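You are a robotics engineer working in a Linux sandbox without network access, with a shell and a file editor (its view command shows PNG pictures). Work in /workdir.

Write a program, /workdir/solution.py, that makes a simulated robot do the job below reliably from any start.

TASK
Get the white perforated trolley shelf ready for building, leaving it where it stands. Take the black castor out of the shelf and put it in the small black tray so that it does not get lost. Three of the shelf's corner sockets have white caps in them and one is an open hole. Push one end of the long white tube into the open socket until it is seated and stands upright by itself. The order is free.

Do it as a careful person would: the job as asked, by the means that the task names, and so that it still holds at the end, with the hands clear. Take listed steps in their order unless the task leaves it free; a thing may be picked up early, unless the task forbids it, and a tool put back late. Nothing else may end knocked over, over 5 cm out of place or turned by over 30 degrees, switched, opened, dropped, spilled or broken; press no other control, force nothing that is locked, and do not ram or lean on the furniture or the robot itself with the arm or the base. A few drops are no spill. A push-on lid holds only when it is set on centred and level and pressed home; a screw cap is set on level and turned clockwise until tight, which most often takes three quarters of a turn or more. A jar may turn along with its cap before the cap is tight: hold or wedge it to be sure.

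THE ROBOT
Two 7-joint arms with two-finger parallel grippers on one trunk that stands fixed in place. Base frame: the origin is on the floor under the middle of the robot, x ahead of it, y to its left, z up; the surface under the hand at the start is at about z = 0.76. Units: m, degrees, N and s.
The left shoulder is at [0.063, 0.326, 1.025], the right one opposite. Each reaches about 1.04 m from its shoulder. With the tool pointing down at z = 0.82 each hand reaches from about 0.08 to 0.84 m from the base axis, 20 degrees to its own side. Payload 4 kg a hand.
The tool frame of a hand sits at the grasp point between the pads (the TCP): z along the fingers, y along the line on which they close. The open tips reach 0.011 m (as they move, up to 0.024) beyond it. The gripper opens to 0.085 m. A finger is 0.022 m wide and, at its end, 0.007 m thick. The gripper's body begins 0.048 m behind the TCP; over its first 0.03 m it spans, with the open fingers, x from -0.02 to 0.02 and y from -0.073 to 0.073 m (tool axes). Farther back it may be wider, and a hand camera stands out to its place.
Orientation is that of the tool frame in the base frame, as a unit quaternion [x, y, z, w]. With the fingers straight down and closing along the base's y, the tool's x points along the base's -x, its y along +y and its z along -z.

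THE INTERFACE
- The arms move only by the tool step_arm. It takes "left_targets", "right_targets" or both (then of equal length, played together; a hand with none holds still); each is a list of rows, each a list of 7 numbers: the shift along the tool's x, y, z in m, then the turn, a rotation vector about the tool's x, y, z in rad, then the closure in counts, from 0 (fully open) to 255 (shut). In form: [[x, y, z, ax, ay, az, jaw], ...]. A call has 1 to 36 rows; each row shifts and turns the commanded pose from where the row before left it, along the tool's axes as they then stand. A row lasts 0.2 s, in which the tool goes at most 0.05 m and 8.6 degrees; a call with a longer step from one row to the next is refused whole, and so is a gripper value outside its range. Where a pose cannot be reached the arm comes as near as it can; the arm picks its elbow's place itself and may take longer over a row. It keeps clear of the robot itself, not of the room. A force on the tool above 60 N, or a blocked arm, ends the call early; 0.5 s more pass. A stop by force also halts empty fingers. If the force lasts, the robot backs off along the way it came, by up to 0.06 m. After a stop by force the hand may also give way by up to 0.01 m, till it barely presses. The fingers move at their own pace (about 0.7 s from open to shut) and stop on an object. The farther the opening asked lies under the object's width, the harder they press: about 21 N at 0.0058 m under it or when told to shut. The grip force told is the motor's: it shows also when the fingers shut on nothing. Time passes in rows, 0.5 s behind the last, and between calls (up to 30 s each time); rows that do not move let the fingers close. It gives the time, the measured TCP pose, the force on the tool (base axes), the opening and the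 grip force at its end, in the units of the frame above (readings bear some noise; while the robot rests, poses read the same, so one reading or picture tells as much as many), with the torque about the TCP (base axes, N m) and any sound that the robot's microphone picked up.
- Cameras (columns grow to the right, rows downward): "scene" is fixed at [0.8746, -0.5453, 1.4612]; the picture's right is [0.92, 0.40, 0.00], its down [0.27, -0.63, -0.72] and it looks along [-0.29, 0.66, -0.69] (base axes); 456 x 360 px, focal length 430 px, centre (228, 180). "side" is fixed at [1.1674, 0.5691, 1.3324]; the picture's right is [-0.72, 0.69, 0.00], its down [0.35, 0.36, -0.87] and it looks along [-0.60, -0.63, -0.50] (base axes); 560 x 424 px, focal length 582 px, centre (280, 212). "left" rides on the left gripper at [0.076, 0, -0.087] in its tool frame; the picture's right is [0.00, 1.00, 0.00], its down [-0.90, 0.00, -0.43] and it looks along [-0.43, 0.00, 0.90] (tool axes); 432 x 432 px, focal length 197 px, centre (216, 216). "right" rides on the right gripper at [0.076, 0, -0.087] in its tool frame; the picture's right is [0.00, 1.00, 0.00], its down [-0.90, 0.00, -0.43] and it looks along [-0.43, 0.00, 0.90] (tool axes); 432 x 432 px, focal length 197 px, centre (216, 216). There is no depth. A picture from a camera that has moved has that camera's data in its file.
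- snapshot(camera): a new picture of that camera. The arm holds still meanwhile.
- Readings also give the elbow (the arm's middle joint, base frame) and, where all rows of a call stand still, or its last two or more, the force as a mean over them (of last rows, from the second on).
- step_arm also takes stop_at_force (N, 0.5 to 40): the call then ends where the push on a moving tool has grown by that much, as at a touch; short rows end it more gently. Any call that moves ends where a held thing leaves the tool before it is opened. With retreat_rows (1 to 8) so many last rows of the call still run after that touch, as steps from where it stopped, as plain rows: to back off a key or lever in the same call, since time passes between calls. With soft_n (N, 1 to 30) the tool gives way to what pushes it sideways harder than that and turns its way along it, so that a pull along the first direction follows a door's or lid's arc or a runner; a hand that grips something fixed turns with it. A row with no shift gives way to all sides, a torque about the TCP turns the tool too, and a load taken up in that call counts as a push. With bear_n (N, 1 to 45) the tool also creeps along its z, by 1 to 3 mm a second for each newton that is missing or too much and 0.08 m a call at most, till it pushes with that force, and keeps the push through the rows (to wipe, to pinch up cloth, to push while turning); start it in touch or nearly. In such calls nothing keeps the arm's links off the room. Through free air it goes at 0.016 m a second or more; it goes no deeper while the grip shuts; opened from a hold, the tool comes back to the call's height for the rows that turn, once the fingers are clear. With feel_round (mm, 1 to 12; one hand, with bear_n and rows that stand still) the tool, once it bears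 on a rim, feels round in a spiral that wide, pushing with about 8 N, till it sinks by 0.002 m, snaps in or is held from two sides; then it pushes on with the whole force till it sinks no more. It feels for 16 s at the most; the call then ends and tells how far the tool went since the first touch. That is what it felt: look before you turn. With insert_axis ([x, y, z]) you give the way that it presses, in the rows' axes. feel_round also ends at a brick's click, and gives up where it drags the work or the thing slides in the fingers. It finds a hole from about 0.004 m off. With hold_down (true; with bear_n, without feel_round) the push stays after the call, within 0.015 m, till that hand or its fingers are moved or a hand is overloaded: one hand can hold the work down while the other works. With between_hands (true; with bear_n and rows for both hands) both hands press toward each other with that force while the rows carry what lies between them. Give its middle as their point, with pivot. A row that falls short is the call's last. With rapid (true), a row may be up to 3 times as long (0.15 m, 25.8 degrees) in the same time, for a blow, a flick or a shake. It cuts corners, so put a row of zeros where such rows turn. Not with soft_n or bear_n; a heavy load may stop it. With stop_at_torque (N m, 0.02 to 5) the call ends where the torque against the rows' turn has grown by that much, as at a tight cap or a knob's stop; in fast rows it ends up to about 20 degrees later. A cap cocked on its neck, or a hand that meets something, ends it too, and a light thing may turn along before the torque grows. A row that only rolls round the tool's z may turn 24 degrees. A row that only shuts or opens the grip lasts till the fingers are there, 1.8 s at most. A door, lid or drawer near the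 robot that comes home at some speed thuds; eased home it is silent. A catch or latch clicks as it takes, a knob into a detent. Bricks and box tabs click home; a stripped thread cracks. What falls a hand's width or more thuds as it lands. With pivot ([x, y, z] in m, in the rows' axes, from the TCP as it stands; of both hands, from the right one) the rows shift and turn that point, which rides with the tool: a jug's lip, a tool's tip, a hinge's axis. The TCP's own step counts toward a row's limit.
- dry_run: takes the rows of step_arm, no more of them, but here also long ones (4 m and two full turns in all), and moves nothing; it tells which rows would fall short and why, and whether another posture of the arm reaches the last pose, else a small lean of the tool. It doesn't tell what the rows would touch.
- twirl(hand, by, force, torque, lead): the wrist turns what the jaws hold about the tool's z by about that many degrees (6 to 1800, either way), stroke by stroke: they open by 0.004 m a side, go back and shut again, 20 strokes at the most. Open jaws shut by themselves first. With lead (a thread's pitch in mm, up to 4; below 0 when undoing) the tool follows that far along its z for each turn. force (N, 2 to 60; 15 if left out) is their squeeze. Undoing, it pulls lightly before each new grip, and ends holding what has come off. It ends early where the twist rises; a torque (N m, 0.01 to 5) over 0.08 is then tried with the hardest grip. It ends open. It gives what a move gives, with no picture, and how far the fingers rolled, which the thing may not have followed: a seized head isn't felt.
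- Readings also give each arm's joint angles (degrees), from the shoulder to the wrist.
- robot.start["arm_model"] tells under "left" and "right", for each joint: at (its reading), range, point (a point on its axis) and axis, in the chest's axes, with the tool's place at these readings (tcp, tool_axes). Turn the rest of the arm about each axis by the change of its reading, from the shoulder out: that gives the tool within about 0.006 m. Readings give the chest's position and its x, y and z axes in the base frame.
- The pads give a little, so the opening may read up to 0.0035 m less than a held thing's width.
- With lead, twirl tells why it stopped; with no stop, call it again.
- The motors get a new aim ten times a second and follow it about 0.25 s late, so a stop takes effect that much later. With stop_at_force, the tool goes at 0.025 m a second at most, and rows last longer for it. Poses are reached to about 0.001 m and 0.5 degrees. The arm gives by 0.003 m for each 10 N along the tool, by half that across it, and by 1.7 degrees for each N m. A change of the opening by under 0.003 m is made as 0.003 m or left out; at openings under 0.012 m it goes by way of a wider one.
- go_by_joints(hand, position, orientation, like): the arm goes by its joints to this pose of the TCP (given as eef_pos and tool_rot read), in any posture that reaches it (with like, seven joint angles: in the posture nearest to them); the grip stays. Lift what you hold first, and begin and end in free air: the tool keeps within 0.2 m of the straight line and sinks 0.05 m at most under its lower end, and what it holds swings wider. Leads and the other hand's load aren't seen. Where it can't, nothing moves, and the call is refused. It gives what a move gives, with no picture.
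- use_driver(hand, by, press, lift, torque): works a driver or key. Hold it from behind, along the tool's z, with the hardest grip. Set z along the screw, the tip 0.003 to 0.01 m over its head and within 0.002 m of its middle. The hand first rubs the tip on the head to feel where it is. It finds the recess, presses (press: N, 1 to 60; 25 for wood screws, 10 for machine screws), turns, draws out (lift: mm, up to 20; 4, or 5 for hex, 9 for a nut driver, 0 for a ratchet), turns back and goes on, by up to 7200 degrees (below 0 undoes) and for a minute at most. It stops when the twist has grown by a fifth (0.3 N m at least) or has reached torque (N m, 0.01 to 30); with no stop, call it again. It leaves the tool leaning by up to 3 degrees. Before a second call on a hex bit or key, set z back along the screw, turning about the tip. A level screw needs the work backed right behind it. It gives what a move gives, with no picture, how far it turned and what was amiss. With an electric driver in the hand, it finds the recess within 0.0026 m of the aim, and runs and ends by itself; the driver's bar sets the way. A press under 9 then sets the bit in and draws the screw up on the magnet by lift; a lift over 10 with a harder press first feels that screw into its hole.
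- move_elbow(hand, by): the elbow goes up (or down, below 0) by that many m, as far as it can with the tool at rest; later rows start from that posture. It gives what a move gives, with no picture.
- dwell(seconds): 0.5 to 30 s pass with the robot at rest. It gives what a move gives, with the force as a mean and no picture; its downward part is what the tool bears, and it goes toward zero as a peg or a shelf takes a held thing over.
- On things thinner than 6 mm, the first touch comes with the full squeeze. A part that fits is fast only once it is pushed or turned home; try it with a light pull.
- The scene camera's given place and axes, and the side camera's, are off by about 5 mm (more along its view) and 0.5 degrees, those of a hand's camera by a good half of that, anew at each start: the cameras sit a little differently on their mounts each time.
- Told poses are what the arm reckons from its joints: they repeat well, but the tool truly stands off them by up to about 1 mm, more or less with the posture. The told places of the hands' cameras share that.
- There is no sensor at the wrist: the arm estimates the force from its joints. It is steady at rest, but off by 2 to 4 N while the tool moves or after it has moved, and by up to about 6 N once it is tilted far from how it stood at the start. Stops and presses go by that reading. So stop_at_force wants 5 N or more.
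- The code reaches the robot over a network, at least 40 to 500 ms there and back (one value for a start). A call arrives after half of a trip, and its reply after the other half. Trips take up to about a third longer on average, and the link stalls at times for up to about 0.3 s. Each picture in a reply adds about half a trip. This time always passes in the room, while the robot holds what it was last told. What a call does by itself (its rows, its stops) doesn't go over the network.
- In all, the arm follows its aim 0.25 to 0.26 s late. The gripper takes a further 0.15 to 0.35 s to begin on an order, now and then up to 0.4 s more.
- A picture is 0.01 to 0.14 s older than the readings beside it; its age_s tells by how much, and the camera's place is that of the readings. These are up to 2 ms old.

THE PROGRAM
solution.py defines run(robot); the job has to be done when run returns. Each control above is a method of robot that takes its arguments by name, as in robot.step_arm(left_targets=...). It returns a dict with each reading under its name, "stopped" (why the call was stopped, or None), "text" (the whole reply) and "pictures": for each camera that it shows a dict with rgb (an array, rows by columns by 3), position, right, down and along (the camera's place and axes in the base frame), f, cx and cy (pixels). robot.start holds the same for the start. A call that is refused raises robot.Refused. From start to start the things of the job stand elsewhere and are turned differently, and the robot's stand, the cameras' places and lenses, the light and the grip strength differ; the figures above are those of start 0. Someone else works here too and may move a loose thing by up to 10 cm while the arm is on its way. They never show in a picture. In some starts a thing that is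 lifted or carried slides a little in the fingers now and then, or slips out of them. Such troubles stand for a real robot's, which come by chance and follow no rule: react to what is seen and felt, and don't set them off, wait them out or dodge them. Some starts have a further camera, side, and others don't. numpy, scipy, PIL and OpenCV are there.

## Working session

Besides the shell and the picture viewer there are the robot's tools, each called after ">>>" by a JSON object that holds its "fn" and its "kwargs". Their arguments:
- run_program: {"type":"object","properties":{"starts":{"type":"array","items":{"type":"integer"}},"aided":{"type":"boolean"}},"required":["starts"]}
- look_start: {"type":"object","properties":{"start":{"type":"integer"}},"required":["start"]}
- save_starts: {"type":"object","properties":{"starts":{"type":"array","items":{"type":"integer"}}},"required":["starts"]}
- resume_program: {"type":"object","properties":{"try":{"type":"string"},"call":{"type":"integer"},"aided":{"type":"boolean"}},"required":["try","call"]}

Start 0 reads:
time_s: 0.0
left_eef_pos: [0.479, 0.2572, 1.043]
left_tool_rot: [0.0, 1.0, -0.001, 0.001]
left_wrist_force: [0.0, 0.0, 0.0]
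left_ft_torque: [0.0, 0.0, 0.0]
left_grip_width: 0.0852
left_finger_force: 0.1
left_joint angles: [139.6, -38.6, 93.8, 89.0, 38.5, 88.2, 134.0]
left_elbow: [0.2641, 0.4879, 1.357]
right_eef_pos: [0.4387, -0.1376, 1.0708]
right_tool_rot: [0.0, 1.0, 0.001, 0.0]
right_wrist_force: [0.0, 0.0, 0.0]
right_ft_torque: [0.0, 0.0, 0.0]
right_grip_width: 0.0852
right_finger_force: 0.0
right_joint angles: [-1.0, 20.1, -40.1, 82.4, 12.9, 82.1, 140.9]
right_elbow: [0.2009, -0.3389, 1.421]
chest position: [-0.0001, 0.0001, 1.0247]
chest axes: [[1.0, -0.0002, 0.0], [0.0002, 1.0, 0.0], [0.0, 0.0, 1.0]]
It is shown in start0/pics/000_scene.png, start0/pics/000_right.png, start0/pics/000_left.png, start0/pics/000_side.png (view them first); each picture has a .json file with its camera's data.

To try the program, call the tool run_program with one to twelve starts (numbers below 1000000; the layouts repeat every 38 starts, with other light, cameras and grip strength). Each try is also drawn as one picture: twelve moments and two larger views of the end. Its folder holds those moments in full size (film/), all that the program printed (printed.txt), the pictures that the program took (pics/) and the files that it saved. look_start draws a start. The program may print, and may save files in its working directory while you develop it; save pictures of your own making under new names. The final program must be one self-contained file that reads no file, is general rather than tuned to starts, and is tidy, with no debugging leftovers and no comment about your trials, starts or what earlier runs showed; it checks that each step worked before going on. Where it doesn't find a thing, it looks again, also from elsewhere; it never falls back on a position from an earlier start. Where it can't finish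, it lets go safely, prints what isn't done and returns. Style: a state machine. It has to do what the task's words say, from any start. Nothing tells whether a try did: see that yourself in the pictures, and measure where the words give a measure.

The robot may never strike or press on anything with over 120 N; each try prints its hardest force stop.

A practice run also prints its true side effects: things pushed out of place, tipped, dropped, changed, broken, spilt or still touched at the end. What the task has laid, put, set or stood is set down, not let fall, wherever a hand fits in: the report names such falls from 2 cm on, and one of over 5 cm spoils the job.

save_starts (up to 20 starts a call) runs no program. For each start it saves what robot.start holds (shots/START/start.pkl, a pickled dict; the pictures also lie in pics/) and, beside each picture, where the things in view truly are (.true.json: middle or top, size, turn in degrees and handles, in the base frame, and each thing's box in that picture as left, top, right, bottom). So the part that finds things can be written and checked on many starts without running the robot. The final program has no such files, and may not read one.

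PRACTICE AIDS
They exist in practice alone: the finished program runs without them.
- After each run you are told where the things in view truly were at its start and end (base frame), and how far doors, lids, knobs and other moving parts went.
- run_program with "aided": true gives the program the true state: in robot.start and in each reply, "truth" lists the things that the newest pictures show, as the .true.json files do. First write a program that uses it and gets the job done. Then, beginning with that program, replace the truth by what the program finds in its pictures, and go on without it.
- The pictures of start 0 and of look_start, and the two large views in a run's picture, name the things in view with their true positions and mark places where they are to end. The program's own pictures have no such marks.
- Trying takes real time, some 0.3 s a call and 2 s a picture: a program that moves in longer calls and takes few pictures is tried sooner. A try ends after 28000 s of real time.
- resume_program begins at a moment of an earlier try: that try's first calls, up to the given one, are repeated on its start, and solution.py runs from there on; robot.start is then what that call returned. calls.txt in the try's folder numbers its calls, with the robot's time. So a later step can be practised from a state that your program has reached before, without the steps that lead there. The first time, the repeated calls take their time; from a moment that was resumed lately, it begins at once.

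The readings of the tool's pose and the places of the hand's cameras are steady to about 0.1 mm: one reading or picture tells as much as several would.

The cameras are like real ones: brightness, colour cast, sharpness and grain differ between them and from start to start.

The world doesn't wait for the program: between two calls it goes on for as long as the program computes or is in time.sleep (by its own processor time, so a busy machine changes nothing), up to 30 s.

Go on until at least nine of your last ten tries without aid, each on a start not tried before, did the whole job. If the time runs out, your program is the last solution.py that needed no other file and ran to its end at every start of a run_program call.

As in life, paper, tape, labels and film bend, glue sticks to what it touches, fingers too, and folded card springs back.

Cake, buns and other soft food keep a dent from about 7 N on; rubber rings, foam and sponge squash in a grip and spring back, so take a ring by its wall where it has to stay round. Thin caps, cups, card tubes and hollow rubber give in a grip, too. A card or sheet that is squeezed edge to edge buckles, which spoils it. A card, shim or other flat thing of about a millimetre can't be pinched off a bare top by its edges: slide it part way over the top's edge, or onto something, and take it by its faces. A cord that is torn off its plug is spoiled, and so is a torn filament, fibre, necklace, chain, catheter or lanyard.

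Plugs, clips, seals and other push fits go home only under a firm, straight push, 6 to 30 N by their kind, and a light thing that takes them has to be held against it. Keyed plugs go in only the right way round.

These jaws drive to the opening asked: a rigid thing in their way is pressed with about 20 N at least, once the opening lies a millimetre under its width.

```bash
cd /workdir; ls -laR . | head -50; cat start0/pics/*.json; nproc; free -g; python3 -c "import numpy, scipy, cv2, sys; print(sys.version, numpy.__version__, scipy.__version__, cv2.__version__)"
```

```text
.:
total 16
drwxr-xr-x  4 agent agent 4096 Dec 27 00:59 .
drwxr-xr-x 22 root  root  4096 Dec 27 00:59 ..
drwxr-xr-x  2 agent agent 4096 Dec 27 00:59 pics
drwxr-xr-x  3 agent agent 4096 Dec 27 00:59 start0

./pics:
total 8
drwxr-xr-x 2 agent agent 4096 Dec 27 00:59 .
drwxr-xr-x 4 agent agent 4096 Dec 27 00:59 ..

./start0:
total 12
drwxr-xr-x 3 agent agent 4096 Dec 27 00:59 .
drwxr-xr-x 4 agent agent 4096 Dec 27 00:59 ..
drwxr-xr-x 2 agent agent 4096 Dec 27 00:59 pics

./start0/pics:
total 1060
drwxr-xr-x 2 agent agent   4096 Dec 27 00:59 .
drwxr-xr-x 3 agent agent   4096 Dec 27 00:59 ..
-rw-r--r-- 1 agent agent    196 Jan  1  1970 000_left.json
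-rw-r--r-- 1 agent agent 241814 Jan  1  1970 000_left.png
-rw-r--r-- 1 agent agent    192 Jan  1  1970 000_right.json
-rw-r--r-- 1 agent agent 251487 Jan  1  1970 000_right.png
-rw-r--r-- 1 agent agent    198 Jan  1  1970 000_scene.json
-rw-r--r-- 1 agent agent 247251 Jan  1  1970 000_scene.png
-rw-r--r-- 1 agent agent    198 Jan  1  1970 000_side.json
-rw-r--r-- 1 agent agent 310798 Jan  1  1970 000_side.png
{"position": [0.403, 0.2569, 1.1297], "right": [0.0018, 1.0, -0.0013], "down": [0.9017, -0.0011, 0.4325], "along": [0.4325, -0.0019, -0.9017], "f": 197.0, "cx": 216.0, "cy": 216.0, "age_s": 0.027}{"position": [0.3616, -0.1374, 1.1567], "right": [0.0024, 1.0, 0.002], "down": [0.9019, -0.003, 0.432], "along": [0.432, 0.0008, -0.9019], "f": 197.0, "cx": 216.0, "cy": 216.0, "age_s": 0.024}{"position": [0.8746, -0.5453, 1.4612], "right": [0.9183, 0.3958, 0.0], "down": [0.2731, -0.6337, -0.7237], "along": [-0.2865, 0.6646, -0.6901], "f": 430.1, "cx": 228.0, "cy": 180.0, "age_s": 0.037}{"position": [1.1674, 0.5691, 1.3324], "right": [-0.7214, 0.6925, 0.0], "down": [0.3454, 0.3598, -0.8667], "along": [-0.6002, -0.6252, -0.4988], "f": 582.5, "cx": 280.0, "cy": 212.0, "age_s": 0.045}2
               total        used        free      shared  buff/cache   available
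Mem:               3           0           3           0           0           3
Swap:              0           0           0
3.13.15 (main, Aug  5 2026, 12:25:43) [GCC 15.3.0] 2.3.5 1.16.1 4.12.0
```

View /workdir/start0/pics/000_scene.png

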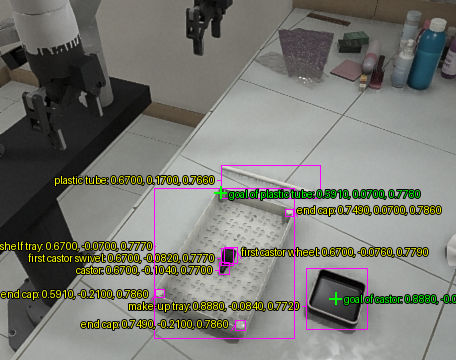

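View /workdir/start0/pics/000_right.png

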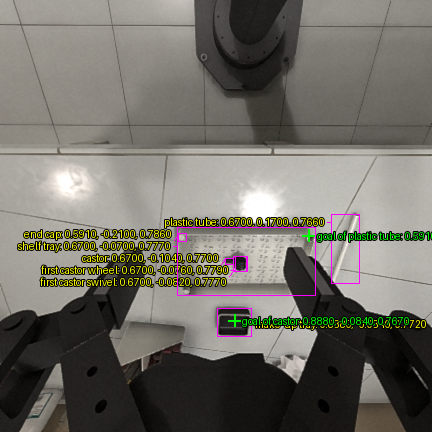

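View /workdir/start0/pics/000_left.png

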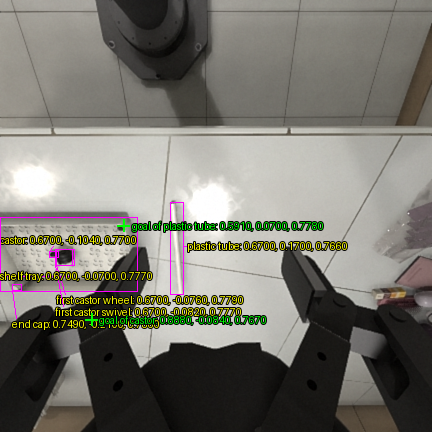

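View /workdir/start0/pics/000_side.png

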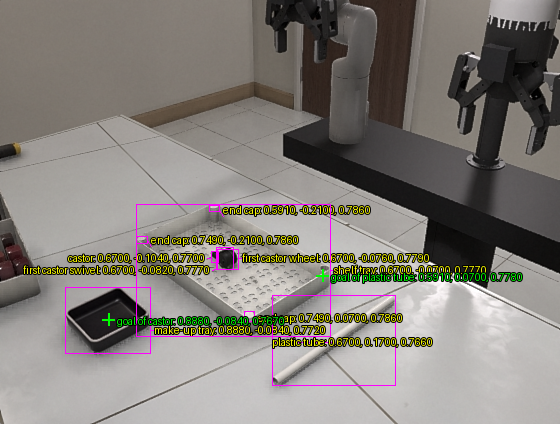

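>>> {"fn": "save_starts", "kwargs": {"starts": [0,1,2,3,4,5,6,7,8,9,10,11,12,13,14,15,16,17,18,19]}}

```text
shots/0: start.pkl, pics/000_scene.true.json, pics/000_right.true.json, pics/000_left.true.json, pics/000_side.true.json
shots/1: start.pkl, pics/000_scene.true.json, pics/000_right.true.json, pics/000_left.true.json, pics/000_side.true.json
shots/2: start.pkl, pics/000_scene.true.json, pics/000_right.true.json, pics/000_left.true.json, pics/000_side.true.json
shots/3: start.pkl, pics/000_scene.true.json, pics/000_right.true.json, pics/000_left.true.json, pics/000_side.true.json
shots/4: start.pkl, pics/000_scene.true.json, pics/000_right.true.json, pics/000_left.true.json, pics/000_side.true.json
shots/5: start.pkl, pics/000_scene.true.json, pics/000_right.true.json, pics/000_left.true.json, pics/000_side.true.json
shots/6: start.pkl, pics/000_scene.true.json, pics/000_right.true.json, pics/000_left.true.json, pics/000_side.true.json
shots/7: start.pkl, pics/000_scene.true.json, pics/000_right.true.json, pics/000_left.true.json, pics/000_side.true.json
shots/8: start.pkl, pics/000_scene.true.json, pics/000_right.true.json, pics/000_left.true.json, pics/000_side.true.json
shots/9: start.pkl, pics/000_scene.true.json, pics/000_right.true.json, pics/000_left.true.json, pics/000_side.true.json
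shots/10: start.pkl, pics/000_scene.true.json, pics/000_right.true.json, pics/000_left.true.json, pics/000_side.true.json
shots/11: start.pkl, pics/000_scene.true.json, pics/000_right.true.json, pics/000_left.true.json, pics/000_side.true.json
shots/12: start.pkl, pics/000_scene.true.json, pics/000_right.true.json, pics/000_left.true.json, pics/000_side.true.json
shots/13: start.pkl, pics/000_scene.true.json, pics/000_right.true.json, pics/000_left.true.json, pics/000_side.true.json
shots/14: start.pkl, pics/000_scene.true.json, pics/000_right.true.json, pics/000_left.true.json, pics/000_side.true.json
shots/15: start.pkl, pics/000_scene.true.json, pics/000_right.true.json, pics/000_left.true.json, pics/000_side.true.json
shots/16: start.pkl, pics/000_scene.true.json, pics/000_right.true.json, pics/000_left.true.json, pics/000_side.true.json
shots/17: start.pkl, pics/000_scene.true.json, pics/000_right.true.json, pics/000_left.true.json, pics/000_side.true.json
shots/18: start.pkl, pics/000_scene.true.json, pics/000_right.true.json, pics/000_left.true.json, pics/000_side.true.json
shots/19: start.pkl, pics/000_scene.true.json, pics/000_right.true.json, pics/000_left.true.json, pics/000_side.true.json
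```

```bash
cd /workdir; ls -R shots/0; cat shots/0/pics/000_scene.true.json; echo; python3 -c "
import pickle
d=pickle.load(open('shots/0/start.pkl','rb'))
for k,v in d.items():
    if k=='pictures':
        for c,p in v.items(): print(c,{a:(b if a!='rgb' else b.shape) for a,b in p.items()})
    else: print(k,repr(v))
"
```

```text
shots/0:
pics
start.pkl

shots/0/pics:
000_left.json
000_left.png
000_left.true.json
000_right.json
000_right.png
000_right.true.json
000_scene.json
000_scene.png
000_scene.true.json
000_side.json
000_side.png
000_side.true.json
{"time_s": 0.0, "things": [{"name": "castor", "centre": [0.67, -0.104, 0.77], "size": [0.016, 0.016, 0.018], "yaw": -90.0, "tilt": 90, "foot_top_z": [0.762, 0.778], "box": [219, 262, 229, 274]}, {"name": "make-up tray", "centre": [0.888, -0.084, 0.772], "size": [0.092, 0.092, 0.024], "yaw": -1.0, "tilt": 0, "foot_top_z": [0.76, 0.784], "box": [306, 268, 367, 329]}, {"name": "plastic tube", "centre": [0.67, 0.17, 0.766], "size": [0.012, 0.012, 0.245], "yaw": 89.0, "tilt": 90, "foot_top_z": [0.76, 0.772], "box": [221, 165, 320, 198]}, {"name": "single tray near right corner socket", "top": [0.591, 0.07, 0.778], "size": [0.014, 0.014], "yaw": -90.0}, {"name": "end cap", "centre": [0.591, -0.21, 0.786], "size": [0.018, 0.018, 0.014], "yaw": -90.0, "tilt": 0, "foot_top_z": [0.779, 0.793], "box": [155, 289, 164, 297]}, {"name": "first castor wheel", "centre": [0.67, -0.076, 0.779], "moves": "turns", "axis": [1.0, 0.0, 0.0], "pivot": [0.67, -0.076, 0.779], "now": -94.9, "shut_open": [0.0, 360.0], "box": [224, 247, 237, 263]}, {"name": "first castor swivel", "centre": [0.67, -0.082, 0.777], "moves": "turns", "axis": [0.0, -1.0, 0.0], "pivot": [0.67, -0.097, 0.77], "now": 0.0, "shut_open": [0.0, 360.0], "box": [221, 248, 233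, 265]}, {"name": "shelf tray", "centre": [0.67, -0.07, 0.777], "size": [0.298, 0.177, 0.034], "yaw": -90.0, "tilt": 0, "foot_top_z": [0.76, 0.794], "box": [154, 188, 294, 338]}, {"name": "end cap", "centre": [0.749, 0.07, 0.786], "size": [0.018, 0.018, 0.014], "yaw": -90.0, "tilt": 0, "foot_top_z": [0.779, 0.793], "box": [285, 209, 293, 216]}, {"name": "end cap", "centre": [0.749, -0.21, 0.786], "size": [0.018, 0.018, 0.014], "yaw": -90.0, "tilt": 0, "foot_top_z": [0.779, 0.793], "box": [235, 320, 245, 330]}]}
stopped None
text 'time_s: 0.0\nleft_eef_pos: [0.479, 0.2572, 1.043]\nleft_tool_rot: [0.0, 1.0, -0.001, 0.001]\nleft_wrist_force: [0.0, 0.0, 0.0]\nleft_ft_torque: [0.0, 0.0, 0.0]\nleft_grip_width: 0.0852\nleft_finger_force: 0.1\nleft_joint angles: [139.6, -38.6, 93.8, 89.0, 38.5, 88.2, 134.0]\nleft_elbow: [0.2641, 0.4879, 1.357]\nright_eef_pos: [0.4387, -0.1376, 1.0708]\nright_tool_rot: [0.0, 1.0, 0.001, 0.0]\nright_wrist_force: [0.0, 0.0, 0.0]\nright_ft_torque: [0.0, 0.0, 0.0]\nright_grip_width: 0.0852\nright_finger_force: 0.0\nright_joint angles: [-1.0, 20.1, -40.1, 82.4, 12.9, 82.1, 140.9]\nright_elbow: [0.2009, -0.3389, 1.421]\nchest position: [-0.0001, 0.0001, 1.0247]\nchest axes: [[1.0, -0.0002, 0.0], [0.0002, 1.0, 0.0], [0.0, 0.0, 1.0]]'
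time_s 0.0
left_eef_pos [0.479, 0.2572, 1.043]
left_tool_rot [0.0, 1.0, -0.001, 0.001]
left_wrist_force [0.0, 0.0, 0.0]
left_ft_torque [0.0, 0.0, 0.0]
left_grip_width 0.0852
left_finger_force 0.1
left_joint angles [139.6, -38.6, 93.8, 89.0, 38.5, 88.2, 134.0]
left_elbow [0.2641, 0.4879, 1.357]
right_eef_pos [0.4387, -0.1376, 1.0708]
right_tool_rot [0.0, 1.0, 0.001, 0.0]
right_wrist_force [0.0, 0.0, 0.0]
right_ft_torque [0.0, 0.0, 0.0]
right_grip_width 0.0852
right_finger_force 0.0
right_joint angles [-1.0, 20.1, -40.1, 82.4, 12.9, 82.1, 140.9]
right_elbow [0.2009, -0.3389, 1.421]
chest position [-0.0001, 0.0001, 1.0247]
chest axes [[1.0, -0.0002, 0.0], [0.0002, 1.0, 0.0], [0.0, 0.0, 1.0]]
scene {'position': array([ 0.8746, -0.5453,  1.4612]), 'right': array([0.9183, 0.3958, 0.    ]), 'down': array([ 0.2731, -0.6337, -0.7237]), 'along': array([-0.2865,  0.6646, -0.6901]), 'f': 430.1, 'cx': 228.0, 'cy': 180.0, 'age_s': 0.037, 'rgb': (360, 456, 3)}
right {'position': array([ 0.3616, -0.1374,  1.1567]), 'right': array([0.0024, 1.    , 0.002 ]), 'down': array([ 0.9019, -0.003 ,  0.432 ]), 'along': array([ 4.320e-01,  8.000e-04, -9.019e-01]), 'f': 197.0, 'cx': 216.0, 'cy': 216.0, 'age_s': 0.024, 'rgb': (432, 432, 3)}
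left {'position': array([0.403 , 0.2569, 1.1297]), 'right': array([ 0.0018,  1.    , -0.0013]), 'down': array([ 0.9017, -0.0011,  0.4325]), 'along': array([ 0.4325, -0.0019, -0.9017]), 'f': 197.0, 'cx': 216.0, 'cy': 216.0, 'age_s': 0.027, 'rgb': (432, 432, 3)}
side {'position': array([1.1674, 0.5691, 1.3324]), 'right': array([-0.7214,  0.6925,  0.    ]), 'down': array([ 0.3454,  0.3598, -0.8667]), 'along': array([-0.6002, -0.6252, -0.4988]), 'f': 582.5, 'cx': 280.0, 'cy': 212.0, 'age_s': 0.045, 'rgb': (424, 560, 3)}
arm_model {'left': {'at': [139.57, -38.62, 93.83, 89.04, 38.5, 88.23, 134.02], 'range': [[-175.0, 175.0], [-126.0, 126.0], [-175.0, 175.0], [2.0, 145.0], [-175.0, 175.0], [-117.0, 117.0], [-175.0, 175.0]], 'point': [[0.06, 0.33, -0.1284], [0.0635, 0.3259, 0.0], [0.1676, 0.4062, 0.1644], [0.264, 0.4879, 0.3327], [0.4053, 0.3345, 0.3307], [0.4788, 0.2582, 0.3277], [0.4788, 0.2578, 0.1602]], 'axis': [[0.0, 0.0, -1.0], [0.6486, -0.7612, 0.0], [0.4751, 0.4048, 0.7813], [0.55, 0.5564, -0.6228], [0.6947, -0.7187, -0.0286], [0.719, 0.695, -0.0008], [0.001, -0.0022, -1.0]], 'slides': [False, False, False, False, False, False, False], 'tcp': [0.479, 0.2574, 0.0182], 'tool_axes': [[-1.0, -0.0001, -0.001], [-0.0001, 1.0, -0.0022], [0.001, -0.0022, -1.0]]}, 'right': {'at': [-1.03, 20.14, -40.11, 82.35, 12.91, 82.11, 140.87], 'range': [[-175.0, 175.0], [-126.0, 126.0], [-175.0, 175.0], [2.0, 145.0], [-175.0, 175.0], [-117.0, 117.0], [-175.0, 175.0]], 'point': [[0.06, -0.33, -0.1284], [0.0599, -0.3354, 0.0], [0.1322, -0.3431, 0.1975], [0.2009, -0.3394, 0.3964], [0.3573, -0.2042, 0.3695], [0.4387, -0.1379, 0.3551], [0.4387, -0.1376, 0.1876]], 'axis': [[0.0, 0.0, 1.0], [0.018, 0.9998, 0.0], [-0.3443, 0.0062, -0.9389], [-0.5911, 0.7755, 0.2218], [-0.7688, -0.6249, 0.136], [-0.6307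, 0.776, 0.0004], [-0.0007, -0.0011, 1.0]], 'slides': [False, False, False, False, False, False, False], 'tcp': [0.4388, -0.1374, 0.0456], 'tool_axes': [[-1.0, 0.0006, -0.0007], [0.0006, 1.0, 0.0011], [0.0007, 0.0011, -1.0]]}}
```

```bash
cd /workdir; mkdir -p dev; cat > dev/summ.py <<'E'
import pickle, json, sys, glob, os, numpy as np
for s in sorted(int(x) for x in os.listdir('shots')):
    d=pickle.load(open(f'shots/{s}/start.pkl','rb'))
    th={}
    for f in glob.glob(f'shots/{s}/pics/*.true.json'):
        for t in json.load(open(f))['things']:
            k=t['name']
            if k=='end cap': continue
            th[k]=t
    print(s, list(d['pictures']), d['left_eef_pos'], d['right_eef_pos'], d['chest position'], d['pictures']['scene']['position'])
    for k,t in sorted(th.items()):
        print('    ',k,t.get('centre',t.get('top')),t.get('size'),t.get('yaw'),t.get('tilt'),t.get('foot_top_z'), t.get('now'))
E
python3 dev/summ.py
```

```text
0 ['scene', 'right', 'left', 'side'] [0.479, 0.2572, 1.043] [0.4387, -0.1376, 1.0708] [-0.0001, 0.0001, 1.0247] [ 0.8746 -0.5453  1.4612]
     castor [0.67, -0.104, 0.77] [0.016, 0.016, 0.018] -90.0 90 [0.762, 0.778] None
     first castor swivel [0.67, -0.082, 0.777] None None None None 0.0
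     first castor wheel [0.67, -0.076, 0.779] None None None None -94.9
     make-up tray [0.888, -0.084, 0.772] [0.092, 0.092, 0.024] -1.0 0 [0.76, 0.784] None
     plastic tube [0.67, 0.17, 0.766] [0.012, 0.012, 0.245] 89.0 90 [0.76, 0.772] None
     shelf tray [0.67, -0.07, 0.777] [0.298, 0.177, 0.034] -90.0 0 [0.76, 0.794] None
     single tray near right corner socket [0.591, 0.07, 0.778] [0.014, 0.014] -90.0 None None None
1 ['scene', 'right', 'left', 'side'] [0.4388, 0.1371, 1.0608] [0.4748, -0.2649, 1.053] [0.0001, -0.0, 1.0247] [0.7053 0.5636 1.4887]
     castor [0.67, -0.204, 0.77] [0.016, 0.016, 0.018] -90.0 90 [0.762, 0.778] None
     first castor swivel [0.67, -0.182, 0.777] None None None None 0.0
     first castor wheel [0.67, -0.176, 0.779] None None None None -94.9
     make-up tray [0.884, -0.186, 0.772] [0.092, 0.092, 0.024] -48.0 0 [0.76, 0.784] None
     plastic tube [0.67, 0.07, 0.766] [0.012, 0.012, 0.245] 89.0 90 [0.76, 0.772] None
     shelf tray [0.67, -0.17, 0.777] [0.298, 0.177, 0.034] -90.0 0 [0.76, 0.794] None
     single tray near right corner socket [0.59, -0.03, 0.778] [0.014, 0.014] -90.0 None None None
2 ['scene', 'right', 'left', 'side'] [0.4945, 0.2256, 1.0303] [0.4498, -0.0954, 1.0975] [-0.0001, -0.0001, 1.0248] [ 1.01   -0.3099  1.5495]
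     castor [0.72, -0.104, 0.77] [0.016, 0.016, 0.018] -90.0 90 [0.762, 0.778] None
     first castor swivel [0.72, -0.082, 0.777] None None None None 0.0
     first castor wheel [0.72, -0.076, 0.779] None None None None -94.9
     make-up tray [0.922, 0.182, 0.772] [0.092, 0.092, 0.024] -80.0 0 [0.76, 0.784] None
     plastic tube [0.72, 0.17, 0.766] [0.012, 0.012, 0.245] 89.0 90 [0.76, 0.772] None
     shelf tray [0.72, -0.07, 0.777] [0.298, 0.177, 0.034] -90.0 0 [0.76, 0.794] None
     single tray near right corner socket [0.641, 0.07, 0.778] [0.014, 0.014] -90.0 None None None
3 ['scene', 'right', 'left', 'side'] [0.4972, 0.2192, 1.0124] [0.42, -0.1866, 1.0858] [0.0001, -0.0, 1.0248] [ 0.8566 -0.5099  1.4745]
     castor [0.67, -0.104, 0.77] [0.016, 0.016, 0.018] -90.0 90 [0.762, 0.778] None
     first castor swivel [0.67, -0.082, 0.777] None None None None 0.0
     first castor wheel [0.67, -0.076, 0.779] None None None None -94.9
     make-up tray [0.861, -0.007, 0.772] [0.092, 0.092, 0.024] 104.0 0 [0.76, 0.784] None
     plastic tube [0.67, 0.17, 0.766] [0.012, 0.012, 0.245] 89.0 90 [0.76, 0.772] None
     shelf tray [0.67, -0.07, 0.777] [0.298, 0.177, 0.034] -90.0 0 [0.76, 0.794] None
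     single tray near right corner socket [0.591, 0.07, 0.778] [0.014, 0.014] -90.0 None None None
4 ['scene', 'right', 'left', 'side'] [0.4868, 0.2414, 1.0675] [0.5218, -0.1519, 1.0049] [-0.0, 0.0, 1.0248] [1.293  0.0046 1.4706]
     castor [0.72, -0.104, 0.77] [0.016, 0.016, 0.018] -90.0 90 [0.762, 0.778] None
     first castor swivel [0.72, -0.082, 0.777] None None None None 0.0
     first castor wheel [0.72, -0.076, 0.779] None None None None -94.9
     make-up tray [0.883, -0.097, 0.772] [0.092, 0.092, 0.024] -68.0 0 [0.76, 0.784] None
     plastic tube [0.72, 0.17, 0.766] [0.012, 0.012, 0.245] 89.0 90 [0.76, 0.772] None
     shelf tray [0.72, -0.07, 0.777] [0.298, 0.177, 0.034] -90.0 0 [0.76, 0.794] None
     single tray near right corner socket [0.641, 0.07, 0.778] [0.014, 0.014] -90.0 None None None
5 ['scene', 'right', 'left', 'side'] [0.4289, 0.1666, 1.069] [0.4055, -0.2162, 1.1027] [0.0003, -0.0002, 1.0249] [ 0.7382 -0.5327  1.6154]
     castor [0.72, -0.204, 0.77] [0.016, 0.016, 0.018] -90.0 90 [0.762, 0.778] None
     make-up tray [0.947, -0.176, 0.772] [0.092, 0.092, 0.024] 170.0 0 [0.76, 0.784] None
     plastic tube [0.72, 0.07, 0.766] [0.012, 0.012, 0.245] 89.0 90 [0.76, 0.772] None
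     single tray near right corner socket [0.64, -0.03, 0.778] [0.014, 0.014] -90.0 None None None
6 ['scene', 'right', 'left', 'side'] [0.4735, 0.2664, 1.0836] [0.5136, -0.1781, 1.0429] [0.0001, -0.0, 1.0248] [0.7269 0.5468 1.5737]
     castor [0.72, -0.104, 0.77] [0.016, 0.016, 0.018] -90.0 90 [0.762, 0.778] None
     first castor swivel [0.72, -0.082, 0.777] None None None None 0.0
     first castor wheel [0.72, -0.076, 0.779] None None None None -94.9
     make-up tray [0.915, -0.033, 0.772] [0.092, 0.092, 0.024] -45.0 0 [0.76, 0.784] None
     plastic tube [0.72, 0.17, 0.766] [0.012, 0.012, 0.245] 89.0 90 [0.76, 0.772] None
     shelf tray [0.72, -0.07, 0.777] [0.298, 0.177, 0.034] -90.0 0 [0.76, 0.794] None
     single tray near right corner socket [0.641, 0.07, 0.778] [0.014, 0.014] -90.0 None None None
7 ['scene', 'right', 'left', 'side'] [0.4838, 0.2472, 1.0193] [0.4335, -0.1535, 1.0905] [-0.0001, 0.0001, 1.0248] [0.6499 0.1023 1.7586]
     castor [0.67, -0.154, 0.77] [0.016, 0.016, 0.018] -90.0 90 [0.762, 0.778] None
     first castor swivel [0.67, -0.132, 0.777] None None None None 0.0
     first castor wheel [0.67, -0.126, 0.779] None None None None -94.9
     make-up tray [0.889, -0.053, 0.772] [0.092, 0.092, 0.024] 72.0 0 [0.76, 0.784] None
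     plastic tube [0.67, 0.12, 0.766] [0.012, 0.012, 0.245] 89.0 90 [0.76, 0.772] None
     shelf tray [0.67, -0.12, 0.777] [0.298, 0.177, 0.034] -90.0 0 [0.76, 0.794] None
     single tray near right corner socket [0.591, 0.02, 0.778] [0.014, 0.014] -90.0 None None None
8 ['scene', 'right', 'left', 'side'] [0.4406, 0.1305, 1.089] [0.4662, -0.2794, 1.0423] [-0.0001, -0.0001, 1.0249] [ 1.0109 -0.6617  1.3162]
     castor [0.67, -0.204, 0.77] [0.016, 0.016, 0.018] -90.0 90 [0.762, 0.778] None
     first castor swivel [0.67, -0.182, 0.777] None None None None 0.0
     first castor wheel [0.67, -0.176, 0.779] None None None None -94.9
     make-up tray [0.881, -0.078, 0.772] [0.092, 0.092, 0.024] 72.0 0 [0.76, 0.784] None
     plastic tube [0.67, 0.07, 0.766] [0.012, 0.012, 0.245] 89.0 90 [0.76, 0.772] None
     shelf tray [0.67, -0.17, 0.777] [0.298, 0.177, 0.034] -90.0 0 [0.76, 0.794] None
     single tray near right corner socket [0.59, -0.03, 0.778] [0.014, 0.014] -90.0 None None None
9 ['scene', 'right', 'left', 'side'] [0.5081, 0.192, 1.0345] [0.5102, -0.188, 1.0213] [-0.0002, 0.0003, 1.025] [ 1.1882 -0.3978  1.3649]
     castor [0.67, -0.154, 0.77] [0.016, 0.016, 0.018] -90.0 90 [0.762, 0.778] None
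     first castor swivel [0.67, -0.132, 0.777] None None None None 0.0
     first castor wheel [0.67, -0.126, 0.779] None None None None -94.9
     make-up tray [0.864, -0.062, 0.772] [0.092, 0.092, 0.024] 135.0 0 [0.76, 0.784] None
     plastic tube [0.67, 0.12, 0.766] [0.012, 0.012, 0.245] 89.0 90 [0.76, 0.772] None
     shelf tray [0.67, -0.12, 0.777] [0.298, 0.177, 0.034] -90.0 0 [0.76, 0.794] None
     single tray near right corner socket [0.591, 0.02, 0.778] [0.014, 0.014] -90.0 None None None
10 ['scene', 'right', 'left', 'side'] [0.4975, 0.2202, 1.0059] [0.5023, -0.2058, 1.0219] [0.0, 0.0, 1.0247] [ 1.0892 -0.4794  1.4347]
     castor [0.72, -0.104, 0.77] [0.016, 0.016, 0.018] -90.0 90 [0.762, 0.778] None
     first castor swivel [0.72, -0.082, 0.777] None None None None 0.0
     first castor wheel [0.72, -0.076, 0.779] None None None None -94.9
     make-up tray [0.903, -0.077, 0.772] [0.092, 0.092, 0.024] -32.0 0 [0.76, 0.784] None
     plastic tube [0.72, 0.17, 0.766] [0.012, 0.012, 0.245] 89.0 90 [0.76, 0.772] None
     shelf tray [0.72, -0.07, 0.777] [0.298, 0.177, 0.034] -90.0 0 [0.76, 0.794] None
     single tray near right corner socket [0.641, 0.07, 0.778] [0.014, 0.014] -90.0 None None None
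11 ['scene', 'right', 'left', 'side'] [0.4876, 0.2401, 1.0268] [0.4329, -0.1556, 1.0661] [0.0, -0.0002, 1.0247] [ 1.1577 -0.28    1.4153]
     castor [0.67, -0.104, 0.77] [0.016, 0.016, 0.018] -90.0 90 [0.762, 0.778] None
     first castor swivel [0.67, -0.082, 0.777] None None None None 0.0
     first castor wheel [0.67, -0.076, 0.779] None None None None -94.9
     make-up tray [0.87, 0.081, 0.772] [0.092, 0.092, 0.024] 78.0 0 [0.76, 0.784] None
     plastic tube [0.67, 0.17, 0.766] [0.012, 0.012, 0.245] 89.0 90 [0.76, 0.772] None
     shelf tray [0.67, -0.07, 0.777] [0.298, 0.177, 0.034] -90.0 0 [0.76, 0.794] None
     single tray near right corner socket [0.591, 0.07, 0.778] [0.014, 0.014] -90.0 None None None
12 ['scene', 'right', 'left', 'side'] [0.4683, 0.2773, 1.013] [0.4978, -0.2183, 0.9962] [0.0, -0.0001, 1.0249] [0.9497 0.4584 1.5292]
     castor [0.67, -0.104, 0.77] [0.016, 0.016, 0.018] -90.0 90 [0.762, 0.778] None
     first castor swivel [0.67, -0.082, 0.777] None None None None 0.0
     first castor wheel [0.67, -0.076, 0.779] None None None None -94.9
     make-up tray [0.884, 0.059, 0.772] [0.092, 0.092, 0.024] 52.0 0 [0.76, 0.784] None
     plastic tube [0.67, 0.17, 0.766] [0.012, 0.012, 0.245] 89.0 90 [0.76, 0.772] None
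     shelf tray [0.67, -0.07, 0.777] [0.298, 0.177, 0.034] -90.0 0 [0.76, 0.794] None
     single tray near right corner socket [0.591, 0.07, 0.778] [0.014, 0.014] -90.0 None None None
13 ['scene', 'right', 'left', 'side'] [0.4937, 0.2269, 1.0455] [0.5245, -0.141, 1.0005] [0.0, -0.0, 1.025] [ 0.9373 -0.8619  1.5078]
     castor [0.62, -0.104, 0.77] [0.016, 0.016, 0.018] -90.0 90 [0.762, 0.778] None
     first castor swivel [0.62, -0.082, 0.777] None None None None 0.0
     first castor wheel [0.62, -0.076, 0.779] None None None None -94.9
     lipstick cap [0.913, -0.273, 0.814] [0.02, 0.02, 0.03] 176.0 0 [0.799, 0.829] None
     make-up tray [0.783, -0.004, 0.772] [0.092, 0.092, 0.024] 160.0 0 [0.76, 0.784] None
     plastic tube [0.62, 0.17, 0.766] [0.012, 0.012, 0.245] 89.0 90 [0.76, 0.772] None
     shelf tray [0.62, -0.07, 0.777] [0.298, 0.177, 0.034] -90.0 0 [0.76, 0.794] None
     single tray near right corner socket [0.541, 0.07, 0.778] [0.014, 0.014] -90.0 None None None
     slim lipstick cap [0.886, -0.293, 0.828] [0.017, 0.017, 0.03] 170.0 0 [0.813, 0.843] None
14 ['scene', 'right', 'left', 'side'] [0.4442, 0.1201, 1.094] [0.4287, -0.165, 1.0711] [-0.0001, 0.0, 1.0248] [ 1.2713 -0.0208  1.4672]
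     castor [0.67, -0.154, 0.77] [0.016, 0.016, 0.018] -90.0 90 [0.762, 0.778] None
     first castor swivel [0.67, -0.132, 0.777] None None None None 0.0
     first castor wheel [0.67, -0.126, 0.779] None None None None -94.9
     make-up tray [0.87, -0.207, 0.772] [0.092, 0.092, 0.024] -5.0 0 [0.76, 0.784] None
     plastic tube [0.67, 0.12, 0.766] [0.012, 0.012, 0.245] 89.0 90 [0.76, 0.772] None
     shelf tray [0.67, -0.12, 0.777] [0.298, 0.177, 0.034] -90.0 0 [0.76, 0.794] None
     single tray near right corner socket [0.591, 0.02, 0.778] [0.014, 0.014] -90.0 None None None
15 ['scene', 'right', 'left', 'side'] [0.4384, 0.1388, 1.0456] [0.4653, -0.2808, 1.0158] [0.0, -0.0002, 1.0249] [ 1.1264 -0.013   1.6206]
     castor [0.67, -0.154, 0.77] [0.016, 0.016, 0.018] -90.0 90 [0.762, 0.778] None
     first castor swivel [0.67, -0.132, 0.777] None None None None 0.0
     first castor wheel [0.67, -0.126, 0.779] None None None None -94.9
     make-up tray [0.84, -0.33, 0.772] [0.092, 0.092, 0.024] 2.0 0 [0.76, 0.784] None
     plastic tube [0.67, 0.12, 0.766] [0.012, 0.012, 0.245] 89.0 90 [0.76, 0.772] None
     shelf tray [0.67, -0.12, 0.777] [0.298, 0.177, 0.034] -90.0 0 [0.76, 0.794] None
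     single tray near right corner socket [0.591, 0.02, 0.778] [0.014, 0.014] -90.0 None None None
16 ['scene', 'right', 'left', 'side'] [0.5139, 0.1756, 1.0303] [0.4695, -0.2738, 1.0589] [0.0, 0.0001, 1.0249] [ 1.0925 -0.6415  1.3703]
     castor [0.62, -0.154, 0.77] [0.016, 0.016, 0.018] -90.0 90 [0.762, 0.778] None
     first castor swivel [0.62, -0.132, 0.777] None None None None 0.0
     first castor wheel [0.62, -0.126, 0.779] None None None None -94.9
     make-up tray [0.76, -0.343, 0.772] [0.092, 0.092, 0.024] 110.0 0 [0.76, 0.784] None
     plastic tube [0.62, 0.12, 0.766] [0.012, 0.012, 0.245] 89.0 90 [0.76, 0.772] None
     shelf tray [0.62, -0.12, 0.777] [0.298, 0.177, 0.034] -90.0 0 [0.76, 0.794] None
     single tray near right corner socket [0.541, 0.02, 0.778] [0.014, 0.014] -90.0 None None None
17 ['scene', 'right', 'left', 'side'] [0.5146, 0.1738, 1.0309] [0.5081, -0.1927, 1.0321] [0.0001, 0.0001, 1.0248] [1.0098 0.2528 1.5835]
     castor [0.67, -0.154, 0.77] [0.016, 0.016, 0.018] -90.0 90 [0.762, 0.778] None
     first castor swivel [0.67, -0.132, 0.777] None None None None 0.0
     first castor wheel [0.67, -0.126, 0.779] None None None None -94.9
     make-up tray [0.858, -0.045, 0.772] [0.092, 0.092, 0.024] -147.0 0 [0.76, 0.784] None
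     plastic tube [0.67, 0.12, 0.766] [0.012, 0.012, 0.245] 89.0 90 [0.76, 0.772] None
     shelf tray [0.67, -0.12, 0.777] [0.298, 0.177, 0.034] -90.0 0 [0.76, 0.794] None
     single tray near right corner socket [0.591, 0.02, 0.778] [0.014, 0.014] -90.0 None None None
18 ['scene', 'right', 'left', 'side'] [0.5197, 0.2704, 1.0491] [0.3323, -0.5479, 1.0573] [-0.0001, 0.0002, 1.0249] [ 0.3594 -1.0363  1.1657]
     castor [0.67, -0.104, 0.77] [0.016, 0.016, 0.018] -90.0 90 [0.762, 0.778] None
     make-up tray [0.875, 0.08, 0.772] [0.092, 0.092, 0.024] -91.0 0 [0.76, 0.784] None
     plastic tube [0.67, 0.17, 0.766] [0.012, 0.012, 0.245] 89.0 90 [0.76, 0.772] None
     single tray near right corner socket [0.591, 0.07, 0.778] [0.014, 0.014] -90.0 None None None
19 ['scene', 'right', 'left', 'side'] [0.433, 0.1564, 1.0687] [0.4974, -0.2189, 1.0612] [-0.0002, 0.0, 1.0247] [ 0.9042 -0.6791  1.322 ]
     castor [0.67, -0.154, 0.77] [0.016, 0.016, 0.018] -90.0 90 [0.762, 0.778] None
     first castor swivel [0.67, -0.132, 0.777] None None None None 0.0
     first castor wheel [0.67, -0.126, 0.779] None None None None -94.9
     make-up tray [0.896, 0.028, 0.772] [0.092, 0.092, 0.024] 35.0 0 [0.76, 0.784] None
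     plastic tube [0.67, 0.12, 0.766] [0.012, 0.012, 0.245] 89.0 90 [0.76, 0.772] None
     shelf tray [0.67, -0.12, 0.777] [0.298, 0.177, 0.034] -90.0 0 [0.76, 0.794] None
     single tray near right corner socket [0.591, 0.02, 0.778] [0.014, 0.014] -90.0 None None None
```

```bash
cd /workdir; cat > dev/mont.py <<'E'
import pickle, sys, numpy as np, cv2
cam=sys.argv[1]; starts=[int(x) for x in sys.argv[3:]]
ims=[]
for s in starts:
    d=pickle.load(open(f'shots/{s}/start.pkl','rb'))
    if cam not in d['pictures']: continue
    im=d['pictures'][cam]['rgb'][:,:,::-1].copy()
    cv2.putText(im,str(s),(5,20),0,0.7,(0,0,255),2)
    ims.append(im)
H=max(i.shape[0] for i in ims); W=max(i.shape[1] for i in ims)
n=4
out=np.zeros((H*((len(ims)+n-1)//n),W*n,3),np.uint8)
for i,im in enumerate(ims):
    out[(i//n)*H:(i//n)*H+im.shape[0],(i%n)*W:(i%n)*W+im.shape[1]]=im
cv2.imwrite(sys.argv[2],out)
E
python3 dev/mont.py scene dev/m1.png 0 1 2 3 4 5 6 7 8 9 10 11; python3 dev/mont.py scene dev/m2.png 12 13 14 15 16 17 18 19
```

```text
(no output)
```

View /workdir/dev/m1.png

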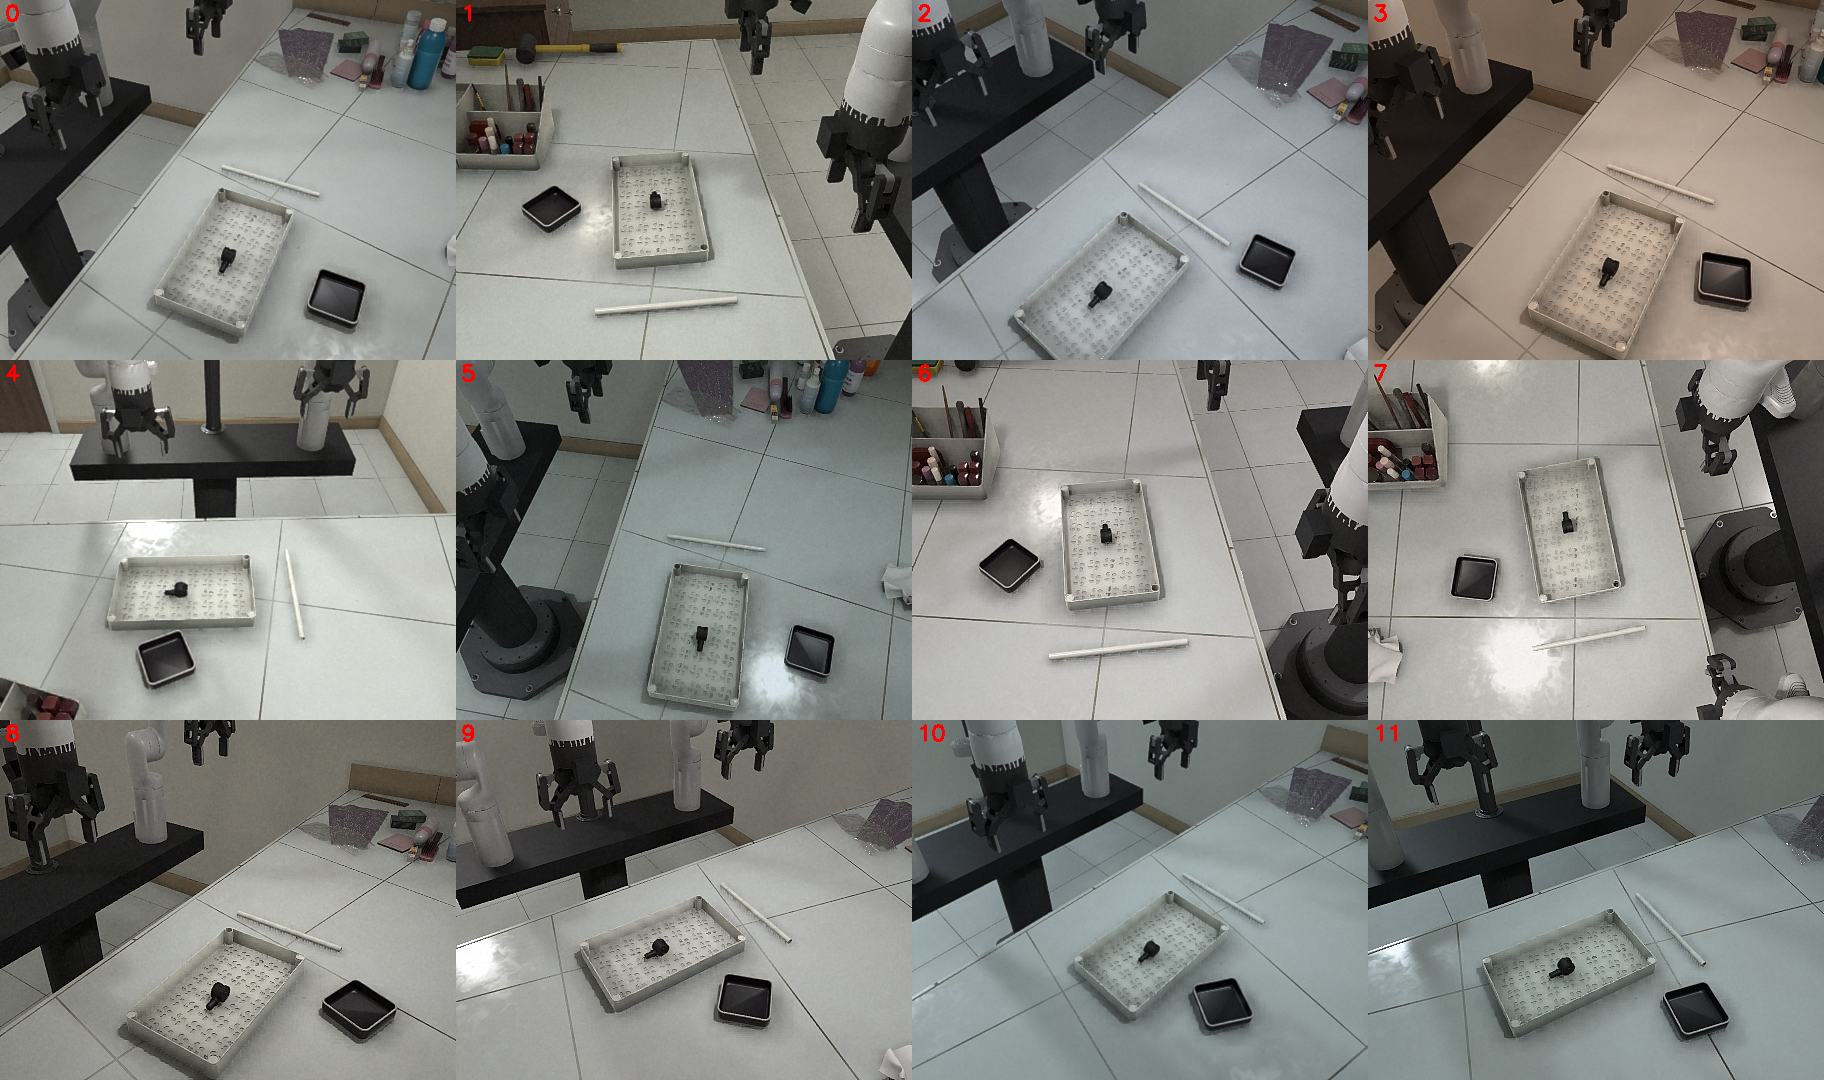

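>>> {"fn": "save_starts", "kwargs": {"starts": [20,21,22,23,24,25,26,27,28,29,30,31,32,33,34,35,36,37]}}

```text
shots/20: start.pkl, pics/000_scene.true.json, pics/000_right.true.json, pics/000_left.true.json, pics/000_side.true.json
shots/21: start.pkl, pics/000_scene.true.json, pics/000_right.true.json, pics/000_left.true.json, pics/000_side.true.json
shots/22: start.pkl, pics/000_scene.true.json, pics/000_right.true.json, pics/000_left.true.json, pics/000_side.true.json
shots/23: start.pkl, pics/000_scene.true.json, pics/000_right.true.json, pics/000_left.true.json, pics/000_side.true.json
shots/24: start.pkl, pics/000_scene.true.json, pics/000_right.true.json, pics/000_left.true.json, pics/000_side.true.json
shots/25: start.pkl, pics/000_scene.true.json, pics/000_right.true.json, pics/000_left.true.json, pics/000_side.true.json
shots/26: start.pkl, pics/000_scene.true.json, pics/000_right.true.json, pics/000_left.true.json, pics/000_side.true.json
shots/27: start.pkl, pics/000_scene.true.json, pics/000_right.true.json, pics/000_left.true.json, pics/000_side.true.json
shots/28: start.pkl, pics/000_scene.true.json, pics/000_right.true.json, pics/000_left.true.json, pics/000_side.true.json
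shots/29: start.pkl, pics/000_scene.true.json, pics/000_right.true.json, pics/000_left.true.json, pics/000_side.true.json
shots/30: start.pkl, pics/000_scene.true.json, pics/000_right.true.json, pics/000_left.true.json, pics/000_side.true.json
shots/31: start.pkl, pics/000_scene.true.json, pics/000_right.true.json, pics/000_left.true.json, pics/000_side.true.json
shots/32: start.pkl, pics/000_scene.true.json, pics/000_right.true.json, pics/000_left.true.json, pics/000_side.true.json
shots/33: start.pkl, pics/000_scene.true.json, pics/000_right.true.json, pics/000_left.true.json, pics/000_side.true.json
shots/34: start.pkl, pics/000_scene.true.json, pics/000_right.true.json, pics/000_left.true.json, pics/000_side.true.json
shots/35: start.pkl, pics/000_scene.true.json, pics/000_right.true.json, pics/000_left.true.json, pics/000_side.true.json
shots/36: start.pkl, pics/000_scene.true.json, pics/000_right.true.json, pics/000_left.true.json, pics/000_side.true.json
shots/37: start.pkl, pics/000_scene.true.json, pics/000_right.true.json, pics/000_left.true.json, pics/000_side.true.json
```

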